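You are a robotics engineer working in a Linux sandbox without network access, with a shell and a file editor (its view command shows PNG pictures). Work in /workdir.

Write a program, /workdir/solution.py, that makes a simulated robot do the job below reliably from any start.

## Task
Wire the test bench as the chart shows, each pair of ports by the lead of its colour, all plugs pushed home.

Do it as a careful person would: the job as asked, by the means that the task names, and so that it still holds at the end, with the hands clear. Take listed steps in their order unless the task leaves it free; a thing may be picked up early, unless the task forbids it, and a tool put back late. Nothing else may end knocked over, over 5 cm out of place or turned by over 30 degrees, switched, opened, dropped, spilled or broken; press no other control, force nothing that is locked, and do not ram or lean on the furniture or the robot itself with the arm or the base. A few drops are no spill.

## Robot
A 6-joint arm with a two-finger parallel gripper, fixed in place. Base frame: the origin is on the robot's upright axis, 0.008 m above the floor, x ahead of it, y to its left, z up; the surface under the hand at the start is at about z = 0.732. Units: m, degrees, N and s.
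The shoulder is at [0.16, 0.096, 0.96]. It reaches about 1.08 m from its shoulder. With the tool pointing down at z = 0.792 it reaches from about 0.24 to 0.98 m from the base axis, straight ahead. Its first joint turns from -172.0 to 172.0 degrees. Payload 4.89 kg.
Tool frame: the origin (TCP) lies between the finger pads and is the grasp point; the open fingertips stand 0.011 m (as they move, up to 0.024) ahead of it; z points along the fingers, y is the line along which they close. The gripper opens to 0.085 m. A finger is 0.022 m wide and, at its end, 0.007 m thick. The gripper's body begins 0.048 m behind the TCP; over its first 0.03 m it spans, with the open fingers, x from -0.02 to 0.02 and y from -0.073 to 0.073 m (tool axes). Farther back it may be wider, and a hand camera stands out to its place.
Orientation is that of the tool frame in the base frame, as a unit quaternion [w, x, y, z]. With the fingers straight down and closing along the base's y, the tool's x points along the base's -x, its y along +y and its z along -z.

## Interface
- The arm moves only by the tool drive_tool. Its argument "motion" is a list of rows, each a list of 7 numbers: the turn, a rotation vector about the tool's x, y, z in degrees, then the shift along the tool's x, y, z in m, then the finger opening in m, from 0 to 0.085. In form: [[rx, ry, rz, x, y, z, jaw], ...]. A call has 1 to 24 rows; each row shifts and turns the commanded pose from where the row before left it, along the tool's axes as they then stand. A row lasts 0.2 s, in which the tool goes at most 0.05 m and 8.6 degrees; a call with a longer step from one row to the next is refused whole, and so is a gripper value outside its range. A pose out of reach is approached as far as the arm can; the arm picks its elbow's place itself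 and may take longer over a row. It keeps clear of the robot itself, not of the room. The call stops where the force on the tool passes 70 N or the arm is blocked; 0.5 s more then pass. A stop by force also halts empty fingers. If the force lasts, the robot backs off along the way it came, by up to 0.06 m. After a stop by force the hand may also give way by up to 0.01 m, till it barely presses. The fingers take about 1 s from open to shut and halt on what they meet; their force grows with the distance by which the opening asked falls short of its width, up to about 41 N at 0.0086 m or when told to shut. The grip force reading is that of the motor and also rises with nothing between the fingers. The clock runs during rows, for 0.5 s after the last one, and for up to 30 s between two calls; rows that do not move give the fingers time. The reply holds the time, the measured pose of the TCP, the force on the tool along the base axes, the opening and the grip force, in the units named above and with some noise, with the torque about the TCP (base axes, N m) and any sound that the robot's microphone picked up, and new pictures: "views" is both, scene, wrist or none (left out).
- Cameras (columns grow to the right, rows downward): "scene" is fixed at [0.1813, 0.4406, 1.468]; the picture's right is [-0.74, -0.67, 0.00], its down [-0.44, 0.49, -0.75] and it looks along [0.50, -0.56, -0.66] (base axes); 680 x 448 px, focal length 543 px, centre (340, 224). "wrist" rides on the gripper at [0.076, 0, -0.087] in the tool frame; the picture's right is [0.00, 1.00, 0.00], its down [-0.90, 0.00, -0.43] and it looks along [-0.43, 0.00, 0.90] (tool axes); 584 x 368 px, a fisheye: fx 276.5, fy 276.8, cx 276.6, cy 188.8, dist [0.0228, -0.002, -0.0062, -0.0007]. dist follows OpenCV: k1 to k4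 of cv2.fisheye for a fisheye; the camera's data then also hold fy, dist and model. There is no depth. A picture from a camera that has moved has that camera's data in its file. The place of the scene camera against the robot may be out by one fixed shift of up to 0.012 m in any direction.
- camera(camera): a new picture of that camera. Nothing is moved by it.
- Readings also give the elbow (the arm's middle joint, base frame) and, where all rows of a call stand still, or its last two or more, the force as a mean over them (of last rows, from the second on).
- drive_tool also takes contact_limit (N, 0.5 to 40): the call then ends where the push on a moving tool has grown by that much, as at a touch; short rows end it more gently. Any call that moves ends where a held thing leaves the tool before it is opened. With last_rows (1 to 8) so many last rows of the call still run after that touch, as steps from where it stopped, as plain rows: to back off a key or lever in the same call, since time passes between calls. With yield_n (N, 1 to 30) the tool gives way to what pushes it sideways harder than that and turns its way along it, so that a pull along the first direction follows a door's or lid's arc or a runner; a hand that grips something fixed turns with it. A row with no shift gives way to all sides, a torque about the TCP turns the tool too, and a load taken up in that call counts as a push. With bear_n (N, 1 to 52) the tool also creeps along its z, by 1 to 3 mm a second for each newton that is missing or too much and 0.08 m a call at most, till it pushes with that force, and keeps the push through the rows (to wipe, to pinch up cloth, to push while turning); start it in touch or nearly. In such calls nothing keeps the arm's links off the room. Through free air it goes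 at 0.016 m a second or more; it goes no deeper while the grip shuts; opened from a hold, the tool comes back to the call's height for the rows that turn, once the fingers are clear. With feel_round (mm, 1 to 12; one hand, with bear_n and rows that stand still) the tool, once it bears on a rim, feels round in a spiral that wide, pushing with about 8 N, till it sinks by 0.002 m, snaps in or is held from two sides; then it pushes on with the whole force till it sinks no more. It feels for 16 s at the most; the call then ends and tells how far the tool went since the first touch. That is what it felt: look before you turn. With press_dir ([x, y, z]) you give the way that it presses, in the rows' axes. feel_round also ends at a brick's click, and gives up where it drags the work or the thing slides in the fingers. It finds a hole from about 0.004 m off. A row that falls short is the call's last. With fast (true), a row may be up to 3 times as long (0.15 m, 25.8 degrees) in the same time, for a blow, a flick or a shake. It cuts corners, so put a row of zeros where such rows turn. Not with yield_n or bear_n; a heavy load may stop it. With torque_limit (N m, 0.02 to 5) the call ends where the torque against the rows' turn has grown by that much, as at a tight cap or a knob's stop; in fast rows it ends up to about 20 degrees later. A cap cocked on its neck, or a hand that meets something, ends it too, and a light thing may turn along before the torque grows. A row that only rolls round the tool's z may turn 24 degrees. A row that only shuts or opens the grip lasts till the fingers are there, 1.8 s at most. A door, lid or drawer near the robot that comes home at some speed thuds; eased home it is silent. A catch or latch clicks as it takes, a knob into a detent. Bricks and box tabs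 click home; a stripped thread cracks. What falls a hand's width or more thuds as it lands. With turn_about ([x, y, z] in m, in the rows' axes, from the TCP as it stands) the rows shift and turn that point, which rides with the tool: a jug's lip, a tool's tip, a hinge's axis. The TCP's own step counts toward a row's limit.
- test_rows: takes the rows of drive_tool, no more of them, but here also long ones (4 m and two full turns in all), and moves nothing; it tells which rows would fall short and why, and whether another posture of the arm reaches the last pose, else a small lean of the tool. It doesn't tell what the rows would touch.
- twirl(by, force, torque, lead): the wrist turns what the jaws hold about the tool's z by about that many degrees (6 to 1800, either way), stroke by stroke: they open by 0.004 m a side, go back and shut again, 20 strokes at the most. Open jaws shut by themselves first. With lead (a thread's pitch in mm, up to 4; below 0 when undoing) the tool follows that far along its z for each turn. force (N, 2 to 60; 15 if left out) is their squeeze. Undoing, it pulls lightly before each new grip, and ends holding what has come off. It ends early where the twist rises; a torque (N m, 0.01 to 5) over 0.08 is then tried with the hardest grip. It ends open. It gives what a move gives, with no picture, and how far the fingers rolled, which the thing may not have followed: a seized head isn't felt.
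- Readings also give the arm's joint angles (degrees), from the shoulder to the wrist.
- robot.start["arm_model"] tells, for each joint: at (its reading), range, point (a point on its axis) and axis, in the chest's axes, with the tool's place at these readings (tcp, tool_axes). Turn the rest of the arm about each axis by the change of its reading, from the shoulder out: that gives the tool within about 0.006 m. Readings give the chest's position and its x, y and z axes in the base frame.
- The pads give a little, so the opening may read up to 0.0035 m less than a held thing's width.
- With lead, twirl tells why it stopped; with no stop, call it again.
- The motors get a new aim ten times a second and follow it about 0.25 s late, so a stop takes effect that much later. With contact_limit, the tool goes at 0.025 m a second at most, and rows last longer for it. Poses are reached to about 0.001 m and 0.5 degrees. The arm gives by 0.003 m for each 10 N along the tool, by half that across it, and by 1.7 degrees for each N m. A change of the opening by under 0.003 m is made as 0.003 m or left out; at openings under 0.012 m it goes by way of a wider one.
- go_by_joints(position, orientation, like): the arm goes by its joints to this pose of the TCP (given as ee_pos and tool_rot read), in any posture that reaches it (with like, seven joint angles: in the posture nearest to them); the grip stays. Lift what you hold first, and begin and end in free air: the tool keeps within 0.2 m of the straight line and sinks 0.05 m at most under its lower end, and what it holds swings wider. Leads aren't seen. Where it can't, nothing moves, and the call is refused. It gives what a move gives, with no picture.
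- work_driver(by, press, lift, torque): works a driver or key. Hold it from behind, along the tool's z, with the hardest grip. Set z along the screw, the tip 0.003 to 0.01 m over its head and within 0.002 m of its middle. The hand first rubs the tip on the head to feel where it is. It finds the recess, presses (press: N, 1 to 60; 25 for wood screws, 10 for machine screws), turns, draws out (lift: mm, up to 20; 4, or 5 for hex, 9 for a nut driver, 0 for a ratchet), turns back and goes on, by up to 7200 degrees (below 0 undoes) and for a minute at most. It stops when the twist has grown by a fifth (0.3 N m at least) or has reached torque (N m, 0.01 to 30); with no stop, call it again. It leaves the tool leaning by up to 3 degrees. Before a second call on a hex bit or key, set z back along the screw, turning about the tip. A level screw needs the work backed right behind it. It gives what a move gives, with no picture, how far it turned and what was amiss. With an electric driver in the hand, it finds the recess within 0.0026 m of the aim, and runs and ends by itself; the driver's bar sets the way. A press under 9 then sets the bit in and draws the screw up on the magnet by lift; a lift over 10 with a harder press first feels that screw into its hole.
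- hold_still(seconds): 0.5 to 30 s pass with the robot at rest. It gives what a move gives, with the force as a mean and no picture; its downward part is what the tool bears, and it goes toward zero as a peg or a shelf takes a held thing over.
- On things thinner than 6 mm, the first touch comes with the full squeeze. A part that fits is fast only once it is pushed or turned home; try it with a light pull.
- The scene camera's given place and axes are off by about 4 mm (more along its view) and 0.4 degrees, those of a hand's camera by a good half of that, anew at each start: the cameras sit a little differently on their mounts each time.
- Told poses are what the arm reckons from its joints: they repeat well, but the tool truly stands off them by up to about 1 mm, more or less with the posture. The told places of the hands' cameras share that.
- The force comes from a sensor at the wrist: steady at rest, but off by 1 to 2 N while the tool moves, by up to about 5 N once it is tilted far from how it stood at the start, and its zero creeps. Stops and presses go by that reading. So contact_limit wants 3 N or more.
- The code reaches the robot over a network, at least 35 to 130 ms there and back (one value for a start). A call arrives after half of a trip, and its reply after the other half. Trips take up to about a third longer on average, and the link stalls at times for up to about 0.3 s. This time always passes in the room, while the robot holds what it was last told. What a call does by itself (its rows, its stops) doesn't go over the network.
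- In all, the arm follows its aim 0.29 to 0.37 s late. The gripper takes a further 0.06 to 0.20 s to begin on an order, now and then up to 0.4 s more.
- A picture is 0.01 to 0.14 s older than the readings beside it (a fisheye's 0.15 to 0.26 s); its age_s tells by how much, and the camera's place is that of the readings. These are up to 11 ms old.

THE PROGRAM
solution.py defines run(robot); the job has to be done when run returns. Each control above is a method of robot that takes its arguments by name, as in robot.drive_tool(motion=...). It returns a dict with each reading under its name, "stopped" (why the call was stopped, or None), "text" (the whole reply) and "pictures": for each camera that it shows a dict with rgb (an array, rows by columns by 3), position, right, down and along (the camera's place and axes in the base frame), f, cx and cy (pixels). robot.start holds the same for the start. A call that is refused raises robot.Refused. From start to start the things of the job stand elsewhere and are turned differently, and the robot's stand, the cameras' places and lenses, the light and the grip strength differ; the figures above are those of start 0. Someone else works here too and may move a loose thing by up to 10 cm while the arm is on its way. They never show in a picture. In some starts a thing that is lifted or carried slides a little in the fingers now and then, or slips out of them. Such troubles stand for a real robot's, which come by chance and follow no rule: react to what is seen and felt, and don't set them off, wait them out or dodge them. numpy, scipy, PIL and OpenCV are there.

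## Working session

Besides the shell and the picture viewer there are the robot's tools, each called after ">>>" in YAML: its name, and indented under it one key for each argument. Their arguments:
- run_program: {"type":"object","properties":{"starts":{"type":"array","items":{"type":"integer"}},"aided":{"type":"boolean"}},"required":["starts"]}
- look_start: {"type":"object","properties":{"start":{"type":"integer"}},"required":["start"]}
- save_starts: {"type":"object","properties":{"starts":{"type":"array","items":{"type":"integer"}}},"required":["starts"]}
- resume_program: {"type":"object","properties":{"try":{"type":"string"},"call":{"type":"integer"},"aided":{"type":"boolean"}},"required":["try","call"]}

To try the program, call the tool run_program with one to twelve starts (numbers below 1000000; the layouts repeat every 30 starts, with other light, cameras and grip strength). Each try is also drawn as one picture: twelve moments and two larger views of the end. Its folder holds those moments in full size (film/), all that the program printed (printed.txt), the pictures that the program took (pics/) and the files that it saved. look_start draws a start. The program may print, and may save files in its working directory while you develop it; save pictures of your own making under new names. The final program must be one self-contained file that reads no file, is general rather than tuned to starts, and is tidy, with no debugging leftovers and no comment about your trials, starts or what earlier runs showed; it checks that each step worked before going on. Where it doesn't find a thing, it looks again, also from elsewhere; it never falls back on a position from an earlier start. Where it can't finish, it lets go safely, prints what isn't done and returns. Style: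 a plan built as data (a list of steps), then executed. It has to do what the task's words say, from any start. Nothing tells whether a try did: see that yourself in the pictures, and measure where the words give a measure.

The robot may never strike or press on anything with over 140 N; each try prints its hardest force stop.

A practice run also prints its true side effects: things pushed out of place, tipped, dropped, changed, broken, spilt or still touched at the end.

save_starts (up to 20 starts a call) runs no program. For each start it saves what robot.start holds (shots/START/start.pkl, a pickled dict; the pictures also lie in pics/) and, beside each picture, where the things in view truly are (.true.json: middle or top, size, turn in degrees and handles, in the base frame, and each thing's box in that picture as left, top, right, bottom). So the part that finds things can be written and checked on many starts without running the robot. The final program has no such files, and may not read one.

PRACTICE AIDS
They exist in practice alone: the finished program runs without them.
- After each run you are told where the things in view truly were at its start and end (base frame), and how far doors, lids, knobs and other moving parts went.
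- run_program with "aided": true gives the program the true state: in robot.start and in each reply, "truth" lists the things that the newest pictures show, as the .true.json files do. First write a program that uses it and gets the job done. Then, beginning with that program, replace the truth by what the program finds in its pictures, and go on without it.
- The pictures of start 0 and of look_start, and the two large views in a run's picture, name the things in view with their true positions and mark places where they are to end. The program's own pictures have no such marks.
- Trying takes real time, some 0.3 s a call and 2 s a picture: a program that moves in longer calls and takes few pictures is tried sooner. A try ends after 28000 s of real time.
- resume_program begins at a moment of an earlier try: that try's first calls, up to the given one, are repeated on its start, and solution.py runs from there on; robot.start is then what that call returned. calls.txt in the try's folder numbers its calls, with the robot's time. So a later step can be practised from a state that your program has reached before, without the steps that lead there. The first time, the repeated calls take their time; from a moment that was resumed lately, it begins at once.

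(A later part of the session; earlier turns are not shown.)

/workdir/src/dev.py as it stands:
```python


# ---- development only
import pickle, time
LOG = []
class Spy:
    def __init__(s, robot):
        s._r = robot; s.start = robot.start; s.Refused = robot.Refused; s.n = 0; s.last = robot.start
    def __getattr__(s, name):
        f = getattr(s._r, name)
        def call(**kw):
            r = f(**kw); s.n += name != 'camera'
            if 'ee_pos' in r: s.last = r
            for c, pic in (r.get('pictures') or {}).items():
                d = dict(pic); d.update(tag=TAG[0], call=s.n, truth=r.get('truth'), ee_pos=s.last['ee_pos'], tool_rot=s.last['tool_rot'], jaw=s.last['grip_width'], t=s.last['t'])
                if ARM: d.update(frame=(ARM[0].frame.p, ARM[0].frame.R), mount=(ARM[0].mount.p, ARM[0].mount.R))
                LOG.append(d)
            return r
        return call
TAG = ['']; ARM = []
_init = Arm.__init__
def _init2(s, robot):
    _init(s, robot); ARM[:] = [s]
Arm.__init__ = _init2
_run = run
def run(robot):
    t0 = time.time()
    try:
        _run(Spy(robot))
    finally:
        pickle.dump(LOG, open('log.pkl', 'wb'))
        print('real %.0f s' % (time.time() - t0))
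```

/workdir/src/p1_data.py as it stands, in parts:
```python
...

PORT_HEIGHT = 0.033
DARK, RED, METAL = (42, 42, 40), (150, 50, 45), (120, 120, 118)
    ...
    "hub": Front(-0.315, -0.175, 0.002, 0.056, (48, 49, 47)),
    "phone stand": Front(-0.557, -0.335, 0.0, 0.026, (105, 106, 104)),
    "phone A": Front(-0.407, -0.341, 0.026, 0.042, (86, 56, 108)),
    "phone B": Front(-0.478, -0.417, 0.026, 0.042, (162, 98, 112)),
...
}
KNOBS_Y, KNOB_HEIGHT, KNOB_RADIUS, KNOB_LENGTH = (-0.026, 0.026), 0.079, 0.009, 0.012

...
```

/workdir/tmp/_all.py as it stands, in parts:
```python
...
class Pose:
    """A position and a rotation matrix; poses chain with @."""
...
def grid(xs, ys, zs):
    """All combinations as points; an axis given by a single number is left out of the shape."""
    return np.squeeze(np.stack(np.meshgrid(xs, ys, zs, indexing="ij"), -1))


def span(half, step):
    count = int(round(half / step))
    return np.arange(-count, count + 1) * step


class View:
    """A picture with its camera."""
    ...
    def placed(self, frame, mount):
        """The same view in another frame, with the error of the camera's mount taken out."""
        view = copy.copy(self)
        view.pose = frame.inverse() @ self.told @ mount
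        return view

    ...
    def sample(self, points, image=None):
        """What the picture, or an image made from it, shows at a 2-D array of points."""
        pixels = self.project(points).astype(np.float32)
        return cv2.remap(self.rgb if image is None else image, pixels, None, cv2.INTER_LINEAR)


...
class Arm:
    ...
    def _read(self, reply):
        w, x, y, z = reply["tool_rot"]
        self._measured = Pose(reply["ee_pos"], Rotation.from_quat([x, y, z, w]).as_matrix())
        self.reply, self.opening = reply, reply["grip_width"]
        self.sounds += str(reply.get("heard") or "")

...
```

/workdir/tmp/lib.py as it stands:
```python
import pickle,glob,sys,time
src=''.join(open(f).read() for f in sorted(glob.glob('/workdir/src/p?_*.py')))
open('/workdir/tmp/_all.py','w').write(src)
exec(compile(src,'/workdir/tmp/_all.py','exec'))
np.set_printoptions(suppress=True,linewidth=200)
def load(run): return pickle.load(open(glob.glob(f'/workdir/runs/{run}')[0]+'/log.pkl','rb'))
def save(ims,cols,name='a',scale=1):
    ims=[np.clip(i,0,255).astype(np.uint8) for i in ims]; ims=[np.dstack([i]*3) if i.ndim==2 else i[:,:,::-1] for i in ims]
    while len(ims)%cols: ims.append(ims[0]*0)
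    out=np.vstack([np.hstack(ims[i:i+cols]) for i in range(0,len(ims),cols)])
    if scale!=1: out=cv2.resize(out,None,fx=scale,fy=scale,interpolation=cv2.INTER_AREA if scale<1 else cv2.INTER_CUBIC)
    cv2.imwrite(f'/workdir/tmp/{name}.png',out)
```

>>> run_program:
  starts: [1,4,8,14,15,20,22,24]
  aided: true

```text
start 1: the program ran to its end; ended at 63 s after 27 calls; force stops 0; side effects: none; picture: runs/007_start1/film.png
truly, at the start (base frame, m): red test lead middle [0.649, 0.279, 0.744]; red plug middle [0.779, 0.285, 0.747], turned -99.0 degrees; red plug middle [0.771, 0.233, 0.747], turned -99.0 degrees; yellow test lead middle [0.648, 0.15, 0.744]; yellow plug middle [0.773, 0.168, 0.747], turned -94.0 degrees; yellow plug middle [0.77, 0.116, 0.747], turned -94.0 degrees; black test lead middle [0.626, 0.029, 0.744]; black plug middle [0.755, 0.041, 0.747], turned -96.0 degrees; black plug middle [0.749, -0.011, 0.747], turned -96.0 degrees; green test lead middle [0.626, -0.141, 0.745]; green plug middle [0.702, -0.045, 0.746], turned -45.0 degrees; green plug middle [0.741, -0.085, 0.746], turned -59.0 degrees; white test lead middle [0.657, -0.11, 0.744]; white plug middle [0.774, -0.151, 0.746], turned -124.0 degrees; white plug middle [0.751, -0.197, 0.745], turned -121.0 degrees; blue test lead middle [0.559, -0.341, 0.744]
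truly, at the end (base frame, m): red test lead middle [0.649, 0.279, 0.744]; red plug middle [0.779, 0.285, 0.747], turned -99.0 degrees; red plug middle [0.771, 0.233, 0.747], turned -99.0 degrees; yellow test lead middle [0.648, 0.15, 0.744]; yellow plug middle [0.773, 0.168, 0.747], turned -94.0 degrees; yellow plug middle [0.77, 0.116, 0.747], turned -94.0 degrees; black test lead middle [0.626, 0.029, 0.744]; black plug middle [0.755, 0.041, 0.747], turned -96.0 degrees; black plug middle [0.749, -0.011, 0.747], turned -96.0 degrees; green test lead middle [0.626, -0.141, 0.745]; green plug middle [0.702, -0.045, 0.746], turned -45.0 degrees; green plug middle [0.741, -0.085, 0.746], turned -59.0 degrees; white test lead middle [0.657, -0.11, 0.744]; white plug middle [0.774, -0.151, 0.746], turned -124.0 degrees; white plug middle [0.751, -0.197, 0.745], turned -121.0 degrees; blue test lead middle [0.559, -0.341, 0.744]
0.95
[0.8276 0.1805 0.7421] 2.33 49 [-4.5  1.3  0.3]
touch [-30.  -99.5  -1.2] [-0.4  0.8  1. ]
touch [ -30.9 -299.1   -1. ] [-0.2  0.8  1.8]
real 51 s

start 4: the program ran to its end; ended at 62 s after 27 calls; force stops 0; side effects: none; picture: runs/007_start4/film.png
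truly, at the start (base frame, m): red test lead middle [0.559, 0.041, 0.744]; red plug middle [0.644, 0.135, 0.744], turned -53.0 degrees; red plug middle [0.689, 0.081, 0.745], turned -68.0 degrees; yellow test lead middle [0.591, 0.023, 0.742]; yellow plug middle [0.723, 0.031, 0.744], turned -98.0 degrees; yellow plug middle [0.705, -0.022, 0.744], turned -97.0 degrees; black test lead middle [0.504, -0.073, 0.741]; black plug middle [0.624, -0.024, 0.744], turned -80.0 degrees; black plug middle [0.634, -0.075, 0.744], turned -80.0 degrees; green test lead middle [0.538, -0.296, 0.742]; green plug middle [0.646, -0.23, 0.743], turned -71.0 degrees; green plug middle [0.663, -0.28, 0.743], turned -70.0 degrees; white test lead middle [0.445, -0.29, 0.745]; white plug middle [0.569, -0.344, 0.744], turned -118.0 degrees; white plug middle [0.525, -0.371, 0.744], turned -119.0 degrees; blue test lead middle [0.554, -0.39, 0.743]
truly, at the end (base frame, m): red test lead middle [0.559, 0.041, 0.744]; red plug middle [0.644, 0.135, 0.744], turned -53.0 degrees; red plug middle [0.689, 0.081, 0.745], turned -68.0 degrees; yellow test lead middle [0.591, 0.023, 0.742]; yellow plug middle [0.723, 0.031, 0.744], turned -98.0 degrees; yellow plug middle [0.705, -0.022, 0.744], turned -97.0 degrees; black test lead middle [0.504, -0.073, 0.741]; black plug middle [0.624, -0.024, 0.744], turned -80.0 degrees; black plug middle [0.634, -0.075, 0.744], turned -80.0 degrees; green test lead middle [0.538, -0.296, 0.742]; green plug middle [0.646, -0.23, 0.743], turned -71.0 degrees; green plug middle [0.663, -0.28, 0.743], turned -70.0 degrees; white test lead middle [0.445, -0.29, 0.745]; white plug middle [0.569, -0.344, 0.744], turned -118.0 degrees; white plug middle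 [0.525, -0.371, 0.744], turned -119.0 degrees; blue test lead middle [0.554, -0.39, 0.743]
0.95
[ 0.7704 -0.0167  0.7392] -10.32 50 [-0.8  1.8  1.1]
touch [ -29.8 -100.    -0.5] [-0.1  0.4  1. ]
touch [ -29.6 -299.7   -0.5] [-0.9  1.1  0.6]
real 49 s

start 8: the program ran to its end; ended at 63 s after 27 calls; force stops 0; side effects: none; picture: runs/007_start8/film.png
truly, at the start (base frame, m): red test lead middle [0.54, 0.25, 0.74]; red plug middle [0.619, 0.334, 0.741], turned -65.0 degrees; red plug middle [0.674, 0.299, 0.741], turned -64.0 degrees; yellow test lead middle [0.556, 0.211, 0.739]; yellow plug middle [0.689, 0.199, 0.741], turned -102.0 degrees; yellow plug middle [0.665, 0.18, 0.741], turned -87.0 degrees; black test lead middle [0.581, 0.022, 0.739]; black plug middle [0.666, 0.12, 0.741], turned -53.0 degrees; black plug middle [0.698, 0.078, 0.741], turned -50.0 degrees; green test lead middle [0.499, -0.023, 0.742]; green plug middle [0.602, 0.055, 0.74], turned -65.0 degrees; green plug middle [0.626, -0.013, 0.74], turned -70.0 degrees; white test lead middle [0.534, -0.062, 0.738]; white plug middle [0.66, -0.074, 0.74], turned -110.0 degrees; white plug middle [0.642, -0.123, 0.739], turned -102.0 degrees; blue test lead middle [0.586, -0.222, 0.738]
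truly, at the end (base frame, m): red test lead middle [0.54, 0.25, 0.74]; red plug middle [0.619, 0.334, 0.741], turned -65.0 degrees; red plug middle [0.674, 0.299, 0.741], turned -64.0 degrees; yellow test lead middle [0.556, 0.211, 0.739]; yellow plug middle [0.689, 0.199, 0.741], turned -102.0 degrees; yellow plug middle [0.665, 0.18, 0.741], turned -87.0 degrees; black test lead middle [0.581, 0.022, 0.739]; black plug middle [0.666, 0.12, 0.741], turned -53.0 degrees; black plug middle [0.698, 0.078, 0.741], turned -50.0 degrees; green test lead middle [0.499, -0.023, 0.742]; green plug middle [0.602, 0.055, 0.74], turned -65.0 degrees; green plug middle [0.626, -0.013, 0.74], turned -70.0 degrees; white test lead middle [0.534, -0.062, 0.738]; white plug middle [0.66, -0.074, 0.74], turned -110.0 degrees; white plug middle [0.642, -0.123, 0.739], turned -102.0 degrees; blue test lead middle [0.586, -0.222, 0.738]
0.953
[0.7283 0.2645 0.7363] 11.26 46 [1.4 2.1 2.8]
touch [-29.7 -99.9  -1.2] [ 0.5 -0.1  0.6]
touch [ -29.3 -299.1   -1.1] [ 0.6 -0.2  0.9]
real 50 s

start 14: the program ran to its end; ended at 61 s after 27 calls; force stops 0; side effects: none; picture: runs/007_start14/film.png
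truly, at the start (base frame, m): red test lead middle [0.184, 0.573, 0.739]; red plug middle [0.28, 0.66, 0.742], turned -59.0 degrees; red plug middle [0.307, 0.616, 0.742], turned -59.0 degrees; yellow test lead middle [0.446, 0.39, 0.741]; yellow plug middle [0.429, 0.518, 0.743], turned -2.0 degrees; yellow plug middle [0.482, 0.51, 0.742], turned -5.0 degrees; black test lead middle [0.427, 0.434, 0.74]; black plug middle [0.54, 0.497, 0.742], turned -71.0 degrees; black plug middle [0.558, 0.444, 0.743], turned -72.0 degrees; green test lead middle [0.58, 0.261, 0.739]; green plug middle [0.548, 0.381, 0.741], turned 2.0 degrees; green plug middle [0.6, 0.387, 0.741], turned 1.0 degrees; white test lead middle [0.626, 0.186, 0.74]; white plug middle [0.635, 0.314, 0.741], turned -13.0 degrees; white plug middle [0.681, 0.295, 0.741], turned -17.0 degrees; blue test lead middle [0.7, 0.282, 0.739]
truly, at the end (base frame, m): red test lead middle [0.184, 0.573, 0.739]; red plug middle [0.28, 0.66, 0.742], turned -59.0 degrees; red plug middle [0.307, 0.616, 0.742], turned -59.0 degrees; yellow test lead middle [0.446, 0.39, 0.741]; yellow plug middle [0.429, 0.518, 0.743], turned -2.0 degrees; yellow plug middle [0.482, 0.51, 0.742], turned -5.0 degrees; black test lead middle [0.427, 0.434, 0.74]; black plug middle [0.54, 0.497, 0.742], turned -71.0 degrees; black plug middle [0.558, 0.444, 0.743], turned -72.0 degrees; green test lead middle [0.58, 0.261, 0.739]; green plug middle [0.548, 0.381, 0.741], turned 2.0 degrees; green plug middle [0.6, 0.387, 0.741], turned 1.0 degrees; white test lead middle [0.626, 0.186, 0.74]; white plug middle [0.635, 0.314, 0.741], turned -13.0 degrees; white plug middle [0.681, 0.295, 0.741], turned -17.0 degrees; blue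 test lead middle [0.7, 0.282, 0.739]
0.942
[0.4442 0.6212 0.7365] 57.39 46 [-2.3 -1.1  2.9]
touch [-30.3 -99.7  -0.7] [ 0.5 -0.   1.3]
touch [ -30.2 -299.6   -0.6] [ 0.8 -0.2  1.9]
real 52 s

start 15: the program ran to its end; ended at 62 s after 27 calls; force stops 0; side effects: none; picture: runs/007_start15/film.png
truly, at the start (base frame, m): red test lead middle [0.605, 0.034, 0.75]; red plug middle [0.734, 0.028, 0.753], turned -104.0 degrees; red plug middle [0.722, -0.023, 0.753], turned -104.0 degrees; yellow test lead middle [0.585, -0.141, 0.752]; yellow plug middle [0.706, -0.092, 0.753], turned -77.0 degrees; yellow plug middle [0.704, -0.128, 0.753], turned -69.0 degrees; black test lead middle [0.569, -0.165, 0.752]; black plug middle [0.699, -0.197, 0.753], turned -114.0 degrees; black plug middle [0.668, -0.244, 0.753], turned -114.0 degrees; green test lead middle [0.579, -0.405, 0.753]; green plug middle [0.647, -0.313, 0.752], turned -91.0 degrees; green plug middle [0.646, -0.365, 0.752], turned -91.0 degrees; white test lead middle [0.467, -0.337, 0.75]; white plug middle [0.59, -0.31, 0.752], turned -90.0 degrees; white plug middle [0.59, -0.362, 0.752], turned -90.0 degrees; blue test lead middle [0.576, -0.607, 0.75]
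truly, at the end (base frame, m): red test lead middle [0.605, 0.034, 0.75]; red plug middle [0.734, 0.028, 0.753], turned -104.0 degrees; red plug middle [0.722, -0.023, 0.753], turned -104.0 degrees; yellow test lead middle [0.585, -0.141, 0.752]; yellow plug middle [0.706, -0.092, 0.753], turned -77.0 degrees; yellow plug middle [0.704, -0.128, 0.753], turned -69.0 degrees; black test lead middle [0.569, -0.165, 0.752]; black plug middle [0.699, -0.197, 0.753], turned -114.0 degrees; black plug middle [0.668, -0.244, 0.753], turned -114.0 degrees; green test lead middle [0.579, -0.405, 0.753]; green plug middle [0.647, -0.313, 0.752], turned -91.0 degrees; green plug middle [0.646, -0.365, 0.752], turned -91.0 degrees; white test lead middle [0.467, -0.337, 0.75]; white plug middle [0.59, -0.31, 0.752], turned -90.0 degrees; white plug middle [0.59, -0.362, 0.752], turned -90.0 degrees; blue test lead middle [0.576, -0.607, 0.75]
0.929
[ 0.7835 -0.0636  0.7493] -7.59 47 [1.3 1.2 2.3]
touch [-29.5 -99.8  -1.2] [0.2 0.4 2.2]
touch [ -29.2 -300.3   -1.1] [0.3 0.  2.4]
real 49 s

start 20: the program ran to its end; ended at 60 s after 27 calls; force stops 0; side effects: none; picture: runs/007_start20/film.png
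truly, at the start (base frame, m): red test lead middle [0.648, 0.211, 0.744]; red plug middle [0.779, 0.226, 0.746], turned -95.0 degrees; red plug middle [0.771, 0.182, 0.746], turned -90.0 degrees; yellow test lead middle [0.67, 0.18, 0.745]; yellow plug middle [0.791, 0.124, 0.746], turned -124.0 degrees; yellow plug middle [0.751, 0.092, 0.746], turned -121.0 degrees; black test lead middle [0.574, 0.068, 0.743]; black plug middle [0.701, 0.044, 0.746], turned -112.0 degrees; black plug middle [0.682, -0.004, 0.746], turned -112.0 degrees; green test lead middle [0.533, -0.073, 0.743]; green plug middle [0.647, -0.126, 0.745], turned -127.0 degrees; green plug middle [0.615, -0.167, 0.744], turned -127.0 degrees; white test lead middle [0.63, -0.261, 0.743]; white plug middle [0.755, -0.28, 0.745], turned -111.0 degrees; white plug middle [0.737, -0.329, 0.744], turned -111.0 degrees; blue test lead middle [0.46, -0.437, 0.743]
truly, at the end (base frame, m): red test lead middle [0.648, 0.211, 0.744]; red plug middle [0.779, 0.226, 0.746], turned -95.0 degrees; red plug middle [0.771, 0.182, 0.746], turned -90.0 degrees; yellow test lead middle [0.67, 0.18, 0.745]; yellow plug middle [0.791, 0.124, 0.746], turned -124.0 degrees; yellow plug middle [0.751, 0.092, 0.746], turned -121.0 degrees; black plug middle [0.701, 0.044, 0.746], turned -112.0 degrees; black plug middle [0.682, -0.004, 0.746], turned -112.0 degrees; green test lead middle [0.533, -0.073, 0.743]; green plug middle [0.647, -0.126, 0.745], turned -127.0 degrees; green plug middle [0.615, -0.167, 0.744], turned -127.0 degrees; white test lead middle [0.63, -0.261, 0.743]; white plug middle [0.755, -0.28, 0.745], turned -111.0 degrees; white plug middle [0.737, -0.329, 0.744], turned -111.0 degrees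; blue test lead middle [0.46, -0.437, 0.743]; blue plug middle [0.564, -0.366, 0.745], turned -67.0 degrees
0.95
[0.8237 0.0584 0.741 ] -8.19 43 [-0.7  2.1  0.5]
touch [-30. -99.  -1.] [-1.3 -0.6  0.6]
touch [ -28.2 -299.4   -0.9] [-0.9 -0.2  0.7]
real 52 s

start 22: the program ran to its end; ended at 62 s after 27 calls; force stops 0; side effects: none; picture: runs/007_start22/film.png
truly, at the start (base frame, m): red test lead middle [0.265, 0.598, 0.74]; red plug middle [0.234, 0.726, 0.743], turned 3.0 degrees; red plug middle [0.286, 0.724, 0.743], turned 3.0 degrees; yellow test lead middle [0.341, 0.561, 0.742]; yellow plug middle [0.345, 0.687, 0.743], turned -17.0 degrees; yellow plug middle [0.395, 0.672, 0.743], turned -17.0 degrees; black test lead middle [0.31, 0.483, 0.74]; black plug middle [0.334, 0.606, 0.743], turned -21.0 degrees; black plug middle [0.374, 0.597, 0.743], turned -23.0 degrees; green test lead middle [0.505, 0.392, 0.74]; green plug middle [0.492, 0.517, 0.742], turned -6.0 degrees; green plug middle [0.544, 0.511, 0.742], turned -6.0 degrees; white test lead middle [0.602, 0.357, 0.742]; white plug middle [0.605, 0.495, 0.742], turned -7.0 degrees; white plug middle [0.645, 0.459, 0.742], turned -2.0 degrees; blue test lead middle [0.668, 0.381, 0.74]
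truly, at the end (base frame, m): red test lead middle [0.265, 0.598, 0.74]; red plug middle [0.234, 0.726, 0.743], turned 3.0 degrees; red plug middle [0.286, 0.724, 0.743], turned 3.0 degrees; yellow test lead middle [0.341, 0.561, 0.742]; yellow plug middle [0.345, 0.687, 0.743], turned -17.0 degrees; yellow plug middle [0.395, 0.672, 0.743], turned -17.0 degrees; black test lead middle [0.31, 0.483, 0.74]; black plug middle [0.334, 0.606, 0.743], turned -21.0 degrees; black plug middle [0.374, 0.597, 0.743], turned -23.0 degrees; green test lead middle [0.505, 0.392, 0.74]; green plug middle [0.492, 0.517, 0.742], turned -6.0 degrees; green plug middle [0.544, 0.511, 0.742], turned -6.0 degrees; white test lead middle [0.602, 0.357, 0.742]; white plug middle [0.605, 0.495, 0.742], turned -7.0 degrees; white plug middle [0.645, 0.459, 0.742], turned -2.0 degrees; blue test lead middle [0.668, 0.381, 0.74]
0.948
[0.3534 0.7464 0.7392] 59.51 45 [-2.7  1.5 -1.2]
touch [-29.6 -99.7  -1.1] [-0.3  0.7  0.9]
touch [ -30.9 -300.    -1.2] [0.  0.9 0.6]
real 49 s

start 24: the program ran to its end; ended at 60 s after 27 calls; force stops 0; side effects: none; picture: runs/007_start24/film.png
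truly, at the start (base frame, m): red test lead middle [0.625, 0.083, 0.733]; red plug middle [0.755, 0.081, 0.736], turned -102.0 degrees; red plug middle [0.744, 0.03, 0.736], turned -102.0 degrees; yellow test lead middle [0.583, -0.003, 0.733]; yellow plug middle [0.709, -0.015, 0.736], turned -107.0 degrees; yellow plug middle [0.694, -0.064, 0.736], turned -107.0 degrees; black test lead middle [0.574, -0.126, 0.733]; black plug middle [0.703, -0.109, 0.736], turned -94.0 degrees; black plug middle [0.699, -0.161, 0.736], turned -94.0 degrees; green test lead middle [0.599, -0.243, 0.733]; green plug middle [0.725, -0.236, 0.735], turned -99.0 degrees; green plug middle [0.716, -0.287, 0.734], turned -99.0 degrees; white test lead middle [0.581, -0.476, 0.733]; white plug middle [0.682, -0.399, 0.735], turned -68.0 degrees; white plug middle [0.703, -0.448, 0.734], turned -66.0 degrees; blue test lead middle [0.503, -0.508, 0.735]
truly, at the end (base frame, m): red test lead middle [0.625, 0.083, 0.733]; red plug middle [0.755, 0.081, 0.736], turned -102.0 degrees; red plug middle [0.744, 0.03, 0.736], turned -102.0 degrees; yellow test lead middle [0.583, -0.003, 0.733]; yellow plug middle [0.709, -0.015, 0.736], turned -107.0 degrees; yellow plug middle [0.694, -0.064, 0.736], turned -107.0 degrees; black test lead middle [0.574, -0.126, 0.733]; black plug middle [0.703, -0.109, 0.736], turned -94.0 degrees; black plug middle [0.699, -0.161, 0.736], turned -94.0 degrees; green test lead middle [0.599, -0.243, 0.733]; green plug middle [0.725, -0.236, 0.735], turned -99.0 degrees; green plug middle [0.716, -0.287, 0.734], turned -99.0 degrees; white test lead middle [0.581, -0.476, 0.733]; white plug middle [0.682, -0.399, 0.735], turned -68.0 degrees; white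 plug middle [0.703, -0.448, 0.734], turned -66.0 degrees; blue test lead middle [0.503, -0.508, 0.735]
0.95
[ 0.7891 -0.0298  0.7314] -4.59 48 [-0.1 -0.   3.4]
touch [-30.4 -99.   -1.3] [-1.   0.9  0.6]
touch [ -29.2 -300.6   -1.2] [-0.3  0.4  0.6]
real 48 s
```

```bash
cd /workdir; sed -i 's/^PORT_HEIGHT = 0.033/PORT_HEIGHT = 0.034/; s/0.026, 0.042/0.027, 0.043/; s/0.0, 0.026, (105/0.0, 0.027, (105/; s/0.026), 0.079/0.026), 0.080/' src/p1_data.py
cat > tmp/t.py <<'E'
from lib import *
ims=[]
for s in (1,4,8,14,15,20,22,24):
    L=[p for p in load(f'007_start{s}') if p['tag']=='survey']; p=L[1 if s in(4,15) else 2]
    ims.append(p['rgb'][:230,100:450])
save(ims,4,scale=1.35)
E
python3 tmp/t.py
```

```text
(no output)
```

View /workdir/tmp/a.png

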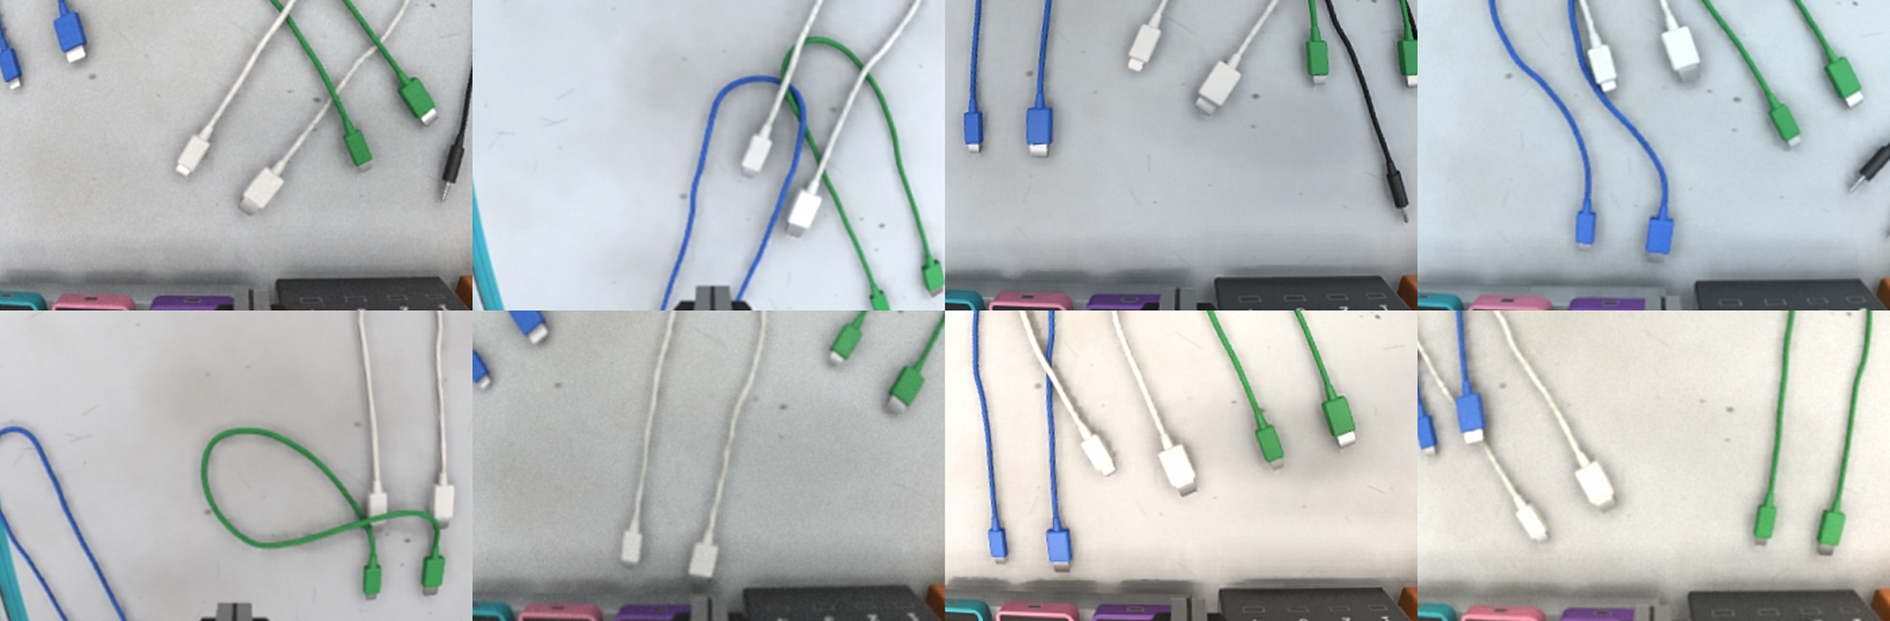

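```bash
cd /workdir; cat > tmp/t.py <<'E'
from lib import *
ims=[]
def blur(a,s): return cv2.GaussianBlur(a,(0,0),s)
for s in (1,8,15,20,22):
    L=[p for p in load(f'007_start{s}') if p['tag']=='survey']; p=L[1 if s in(4,15) else 2]
    rgb=p['rgb'].astype(np.float32); lg=np.log(blur(rgb,.6)+8)
    tab=np.median(lg[20:200,100:450].reshape(-1,3),0); d=lg-tab
    plain=((d.max(-1)-d.min(-1)<.2)&(d.mean(-1)>-.5)).astype(np.float32); plain=cv2.erode(plain,np.ones((3,3)))
    def nb(a,s): return blur(a*plain,s)/(blur(plain,s)+1e-4)
    l=d.mean(-1); w=(d[...,0]+d[...,1])/2-d[...,2]
    l1=l-nb(l,4); l2=l-nb(l,18); w1=nb(w,1.)-nb(w,14)
    c=(slice(0,230),slice(130,450))
    ims+=[rgb[c],(128+l1*plain*1000)[c],(128+l2*plain*700)[c],(128+w1*plain*2500)[c]]
save(ims,4,scale=1.2)
E
python3 tmp/t.py
```

```text
(no output)
```

View /workdir/tmp/a.png

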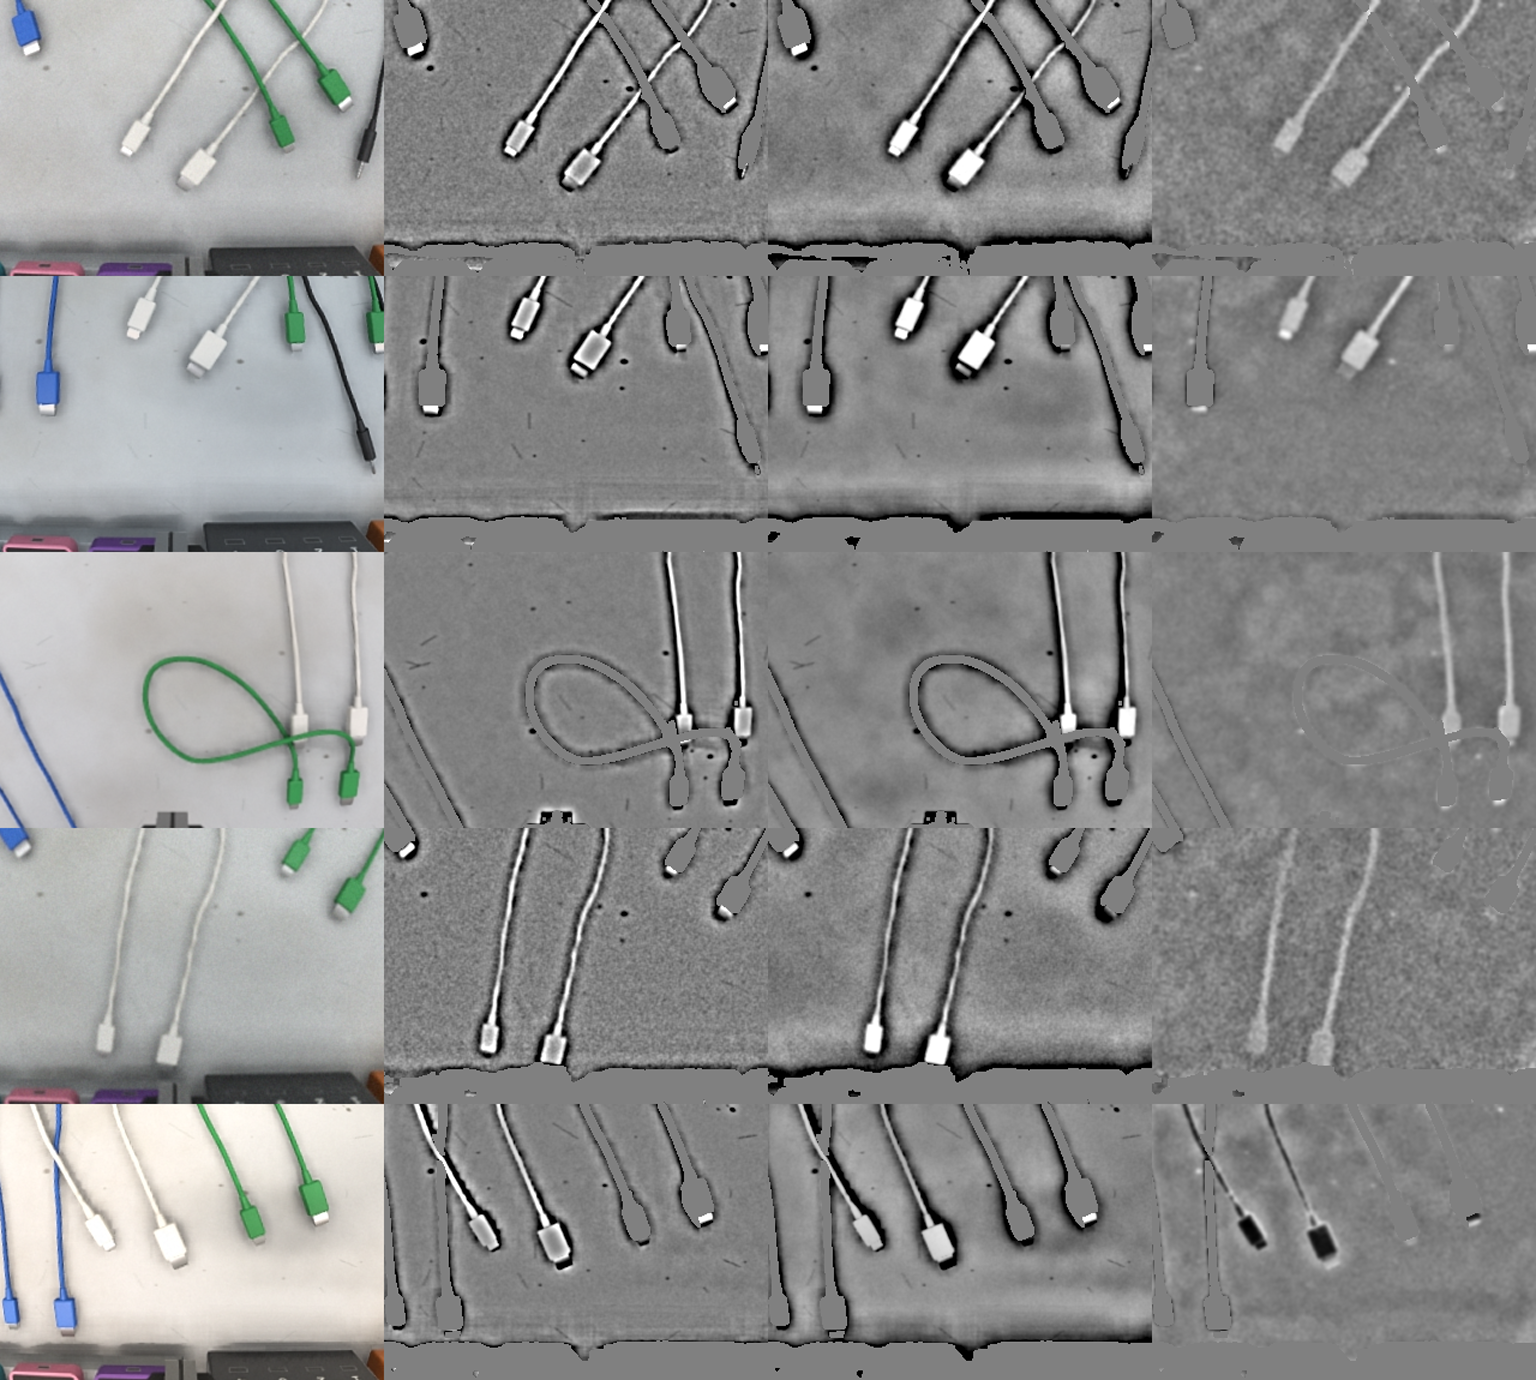

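```bash
cd /workdir; cat > tmp/t.py <<'E'
from lib import *
ims=[]
for s,k in ((22,1),(4,3)):
    p=[p for p in load(f'007_start{s}') if p['tag']=='survey'][k]
    w,x,y,z=p['tool_rot']; T=Pose(p['ee_pos'],Rotation.from_quat([x,y,z,w]).as_matrix())
    v=View(p).placed(T,Pose(*p['mount']))
    P=grid(0.011,span(.07,.0002),np.arange(.0292,-.055,-.0002)).transpose(1,0,2)
    im=np.ascontiguousarray(255*(v.sample(P)/255)**.55)
    for a in range(0,701,50): im[::4,a]=(255,0,0)
    for a in range(25,im.shape[0],50): im[a,::4]=(255,0,0)
    ims.append(im)
A=np.max([p['rgb'].max(-1) for s in (22,) for p in load(f'007_start{s}')],0)
M=np.min([np.median([p['rgb'].max(-1) for p in load(f'007_start{s}') if p['tag']!='touch'],0) for s in (1,4,8,14,15,20,22,24)],0)
for a in (A,M):
    im=np.zeros_like(ims[0]); im[:368,:584]=a[...,None]
    for q in range(0,584,50): im[:368:4,q]=(255,0,0)
    for q in range(0,368,50): im[q,:584:4]=(255,0,0)
    ims.append(im)
save(ims,2)
E
python3 tmp/t.py
```

```text
(no output)
```

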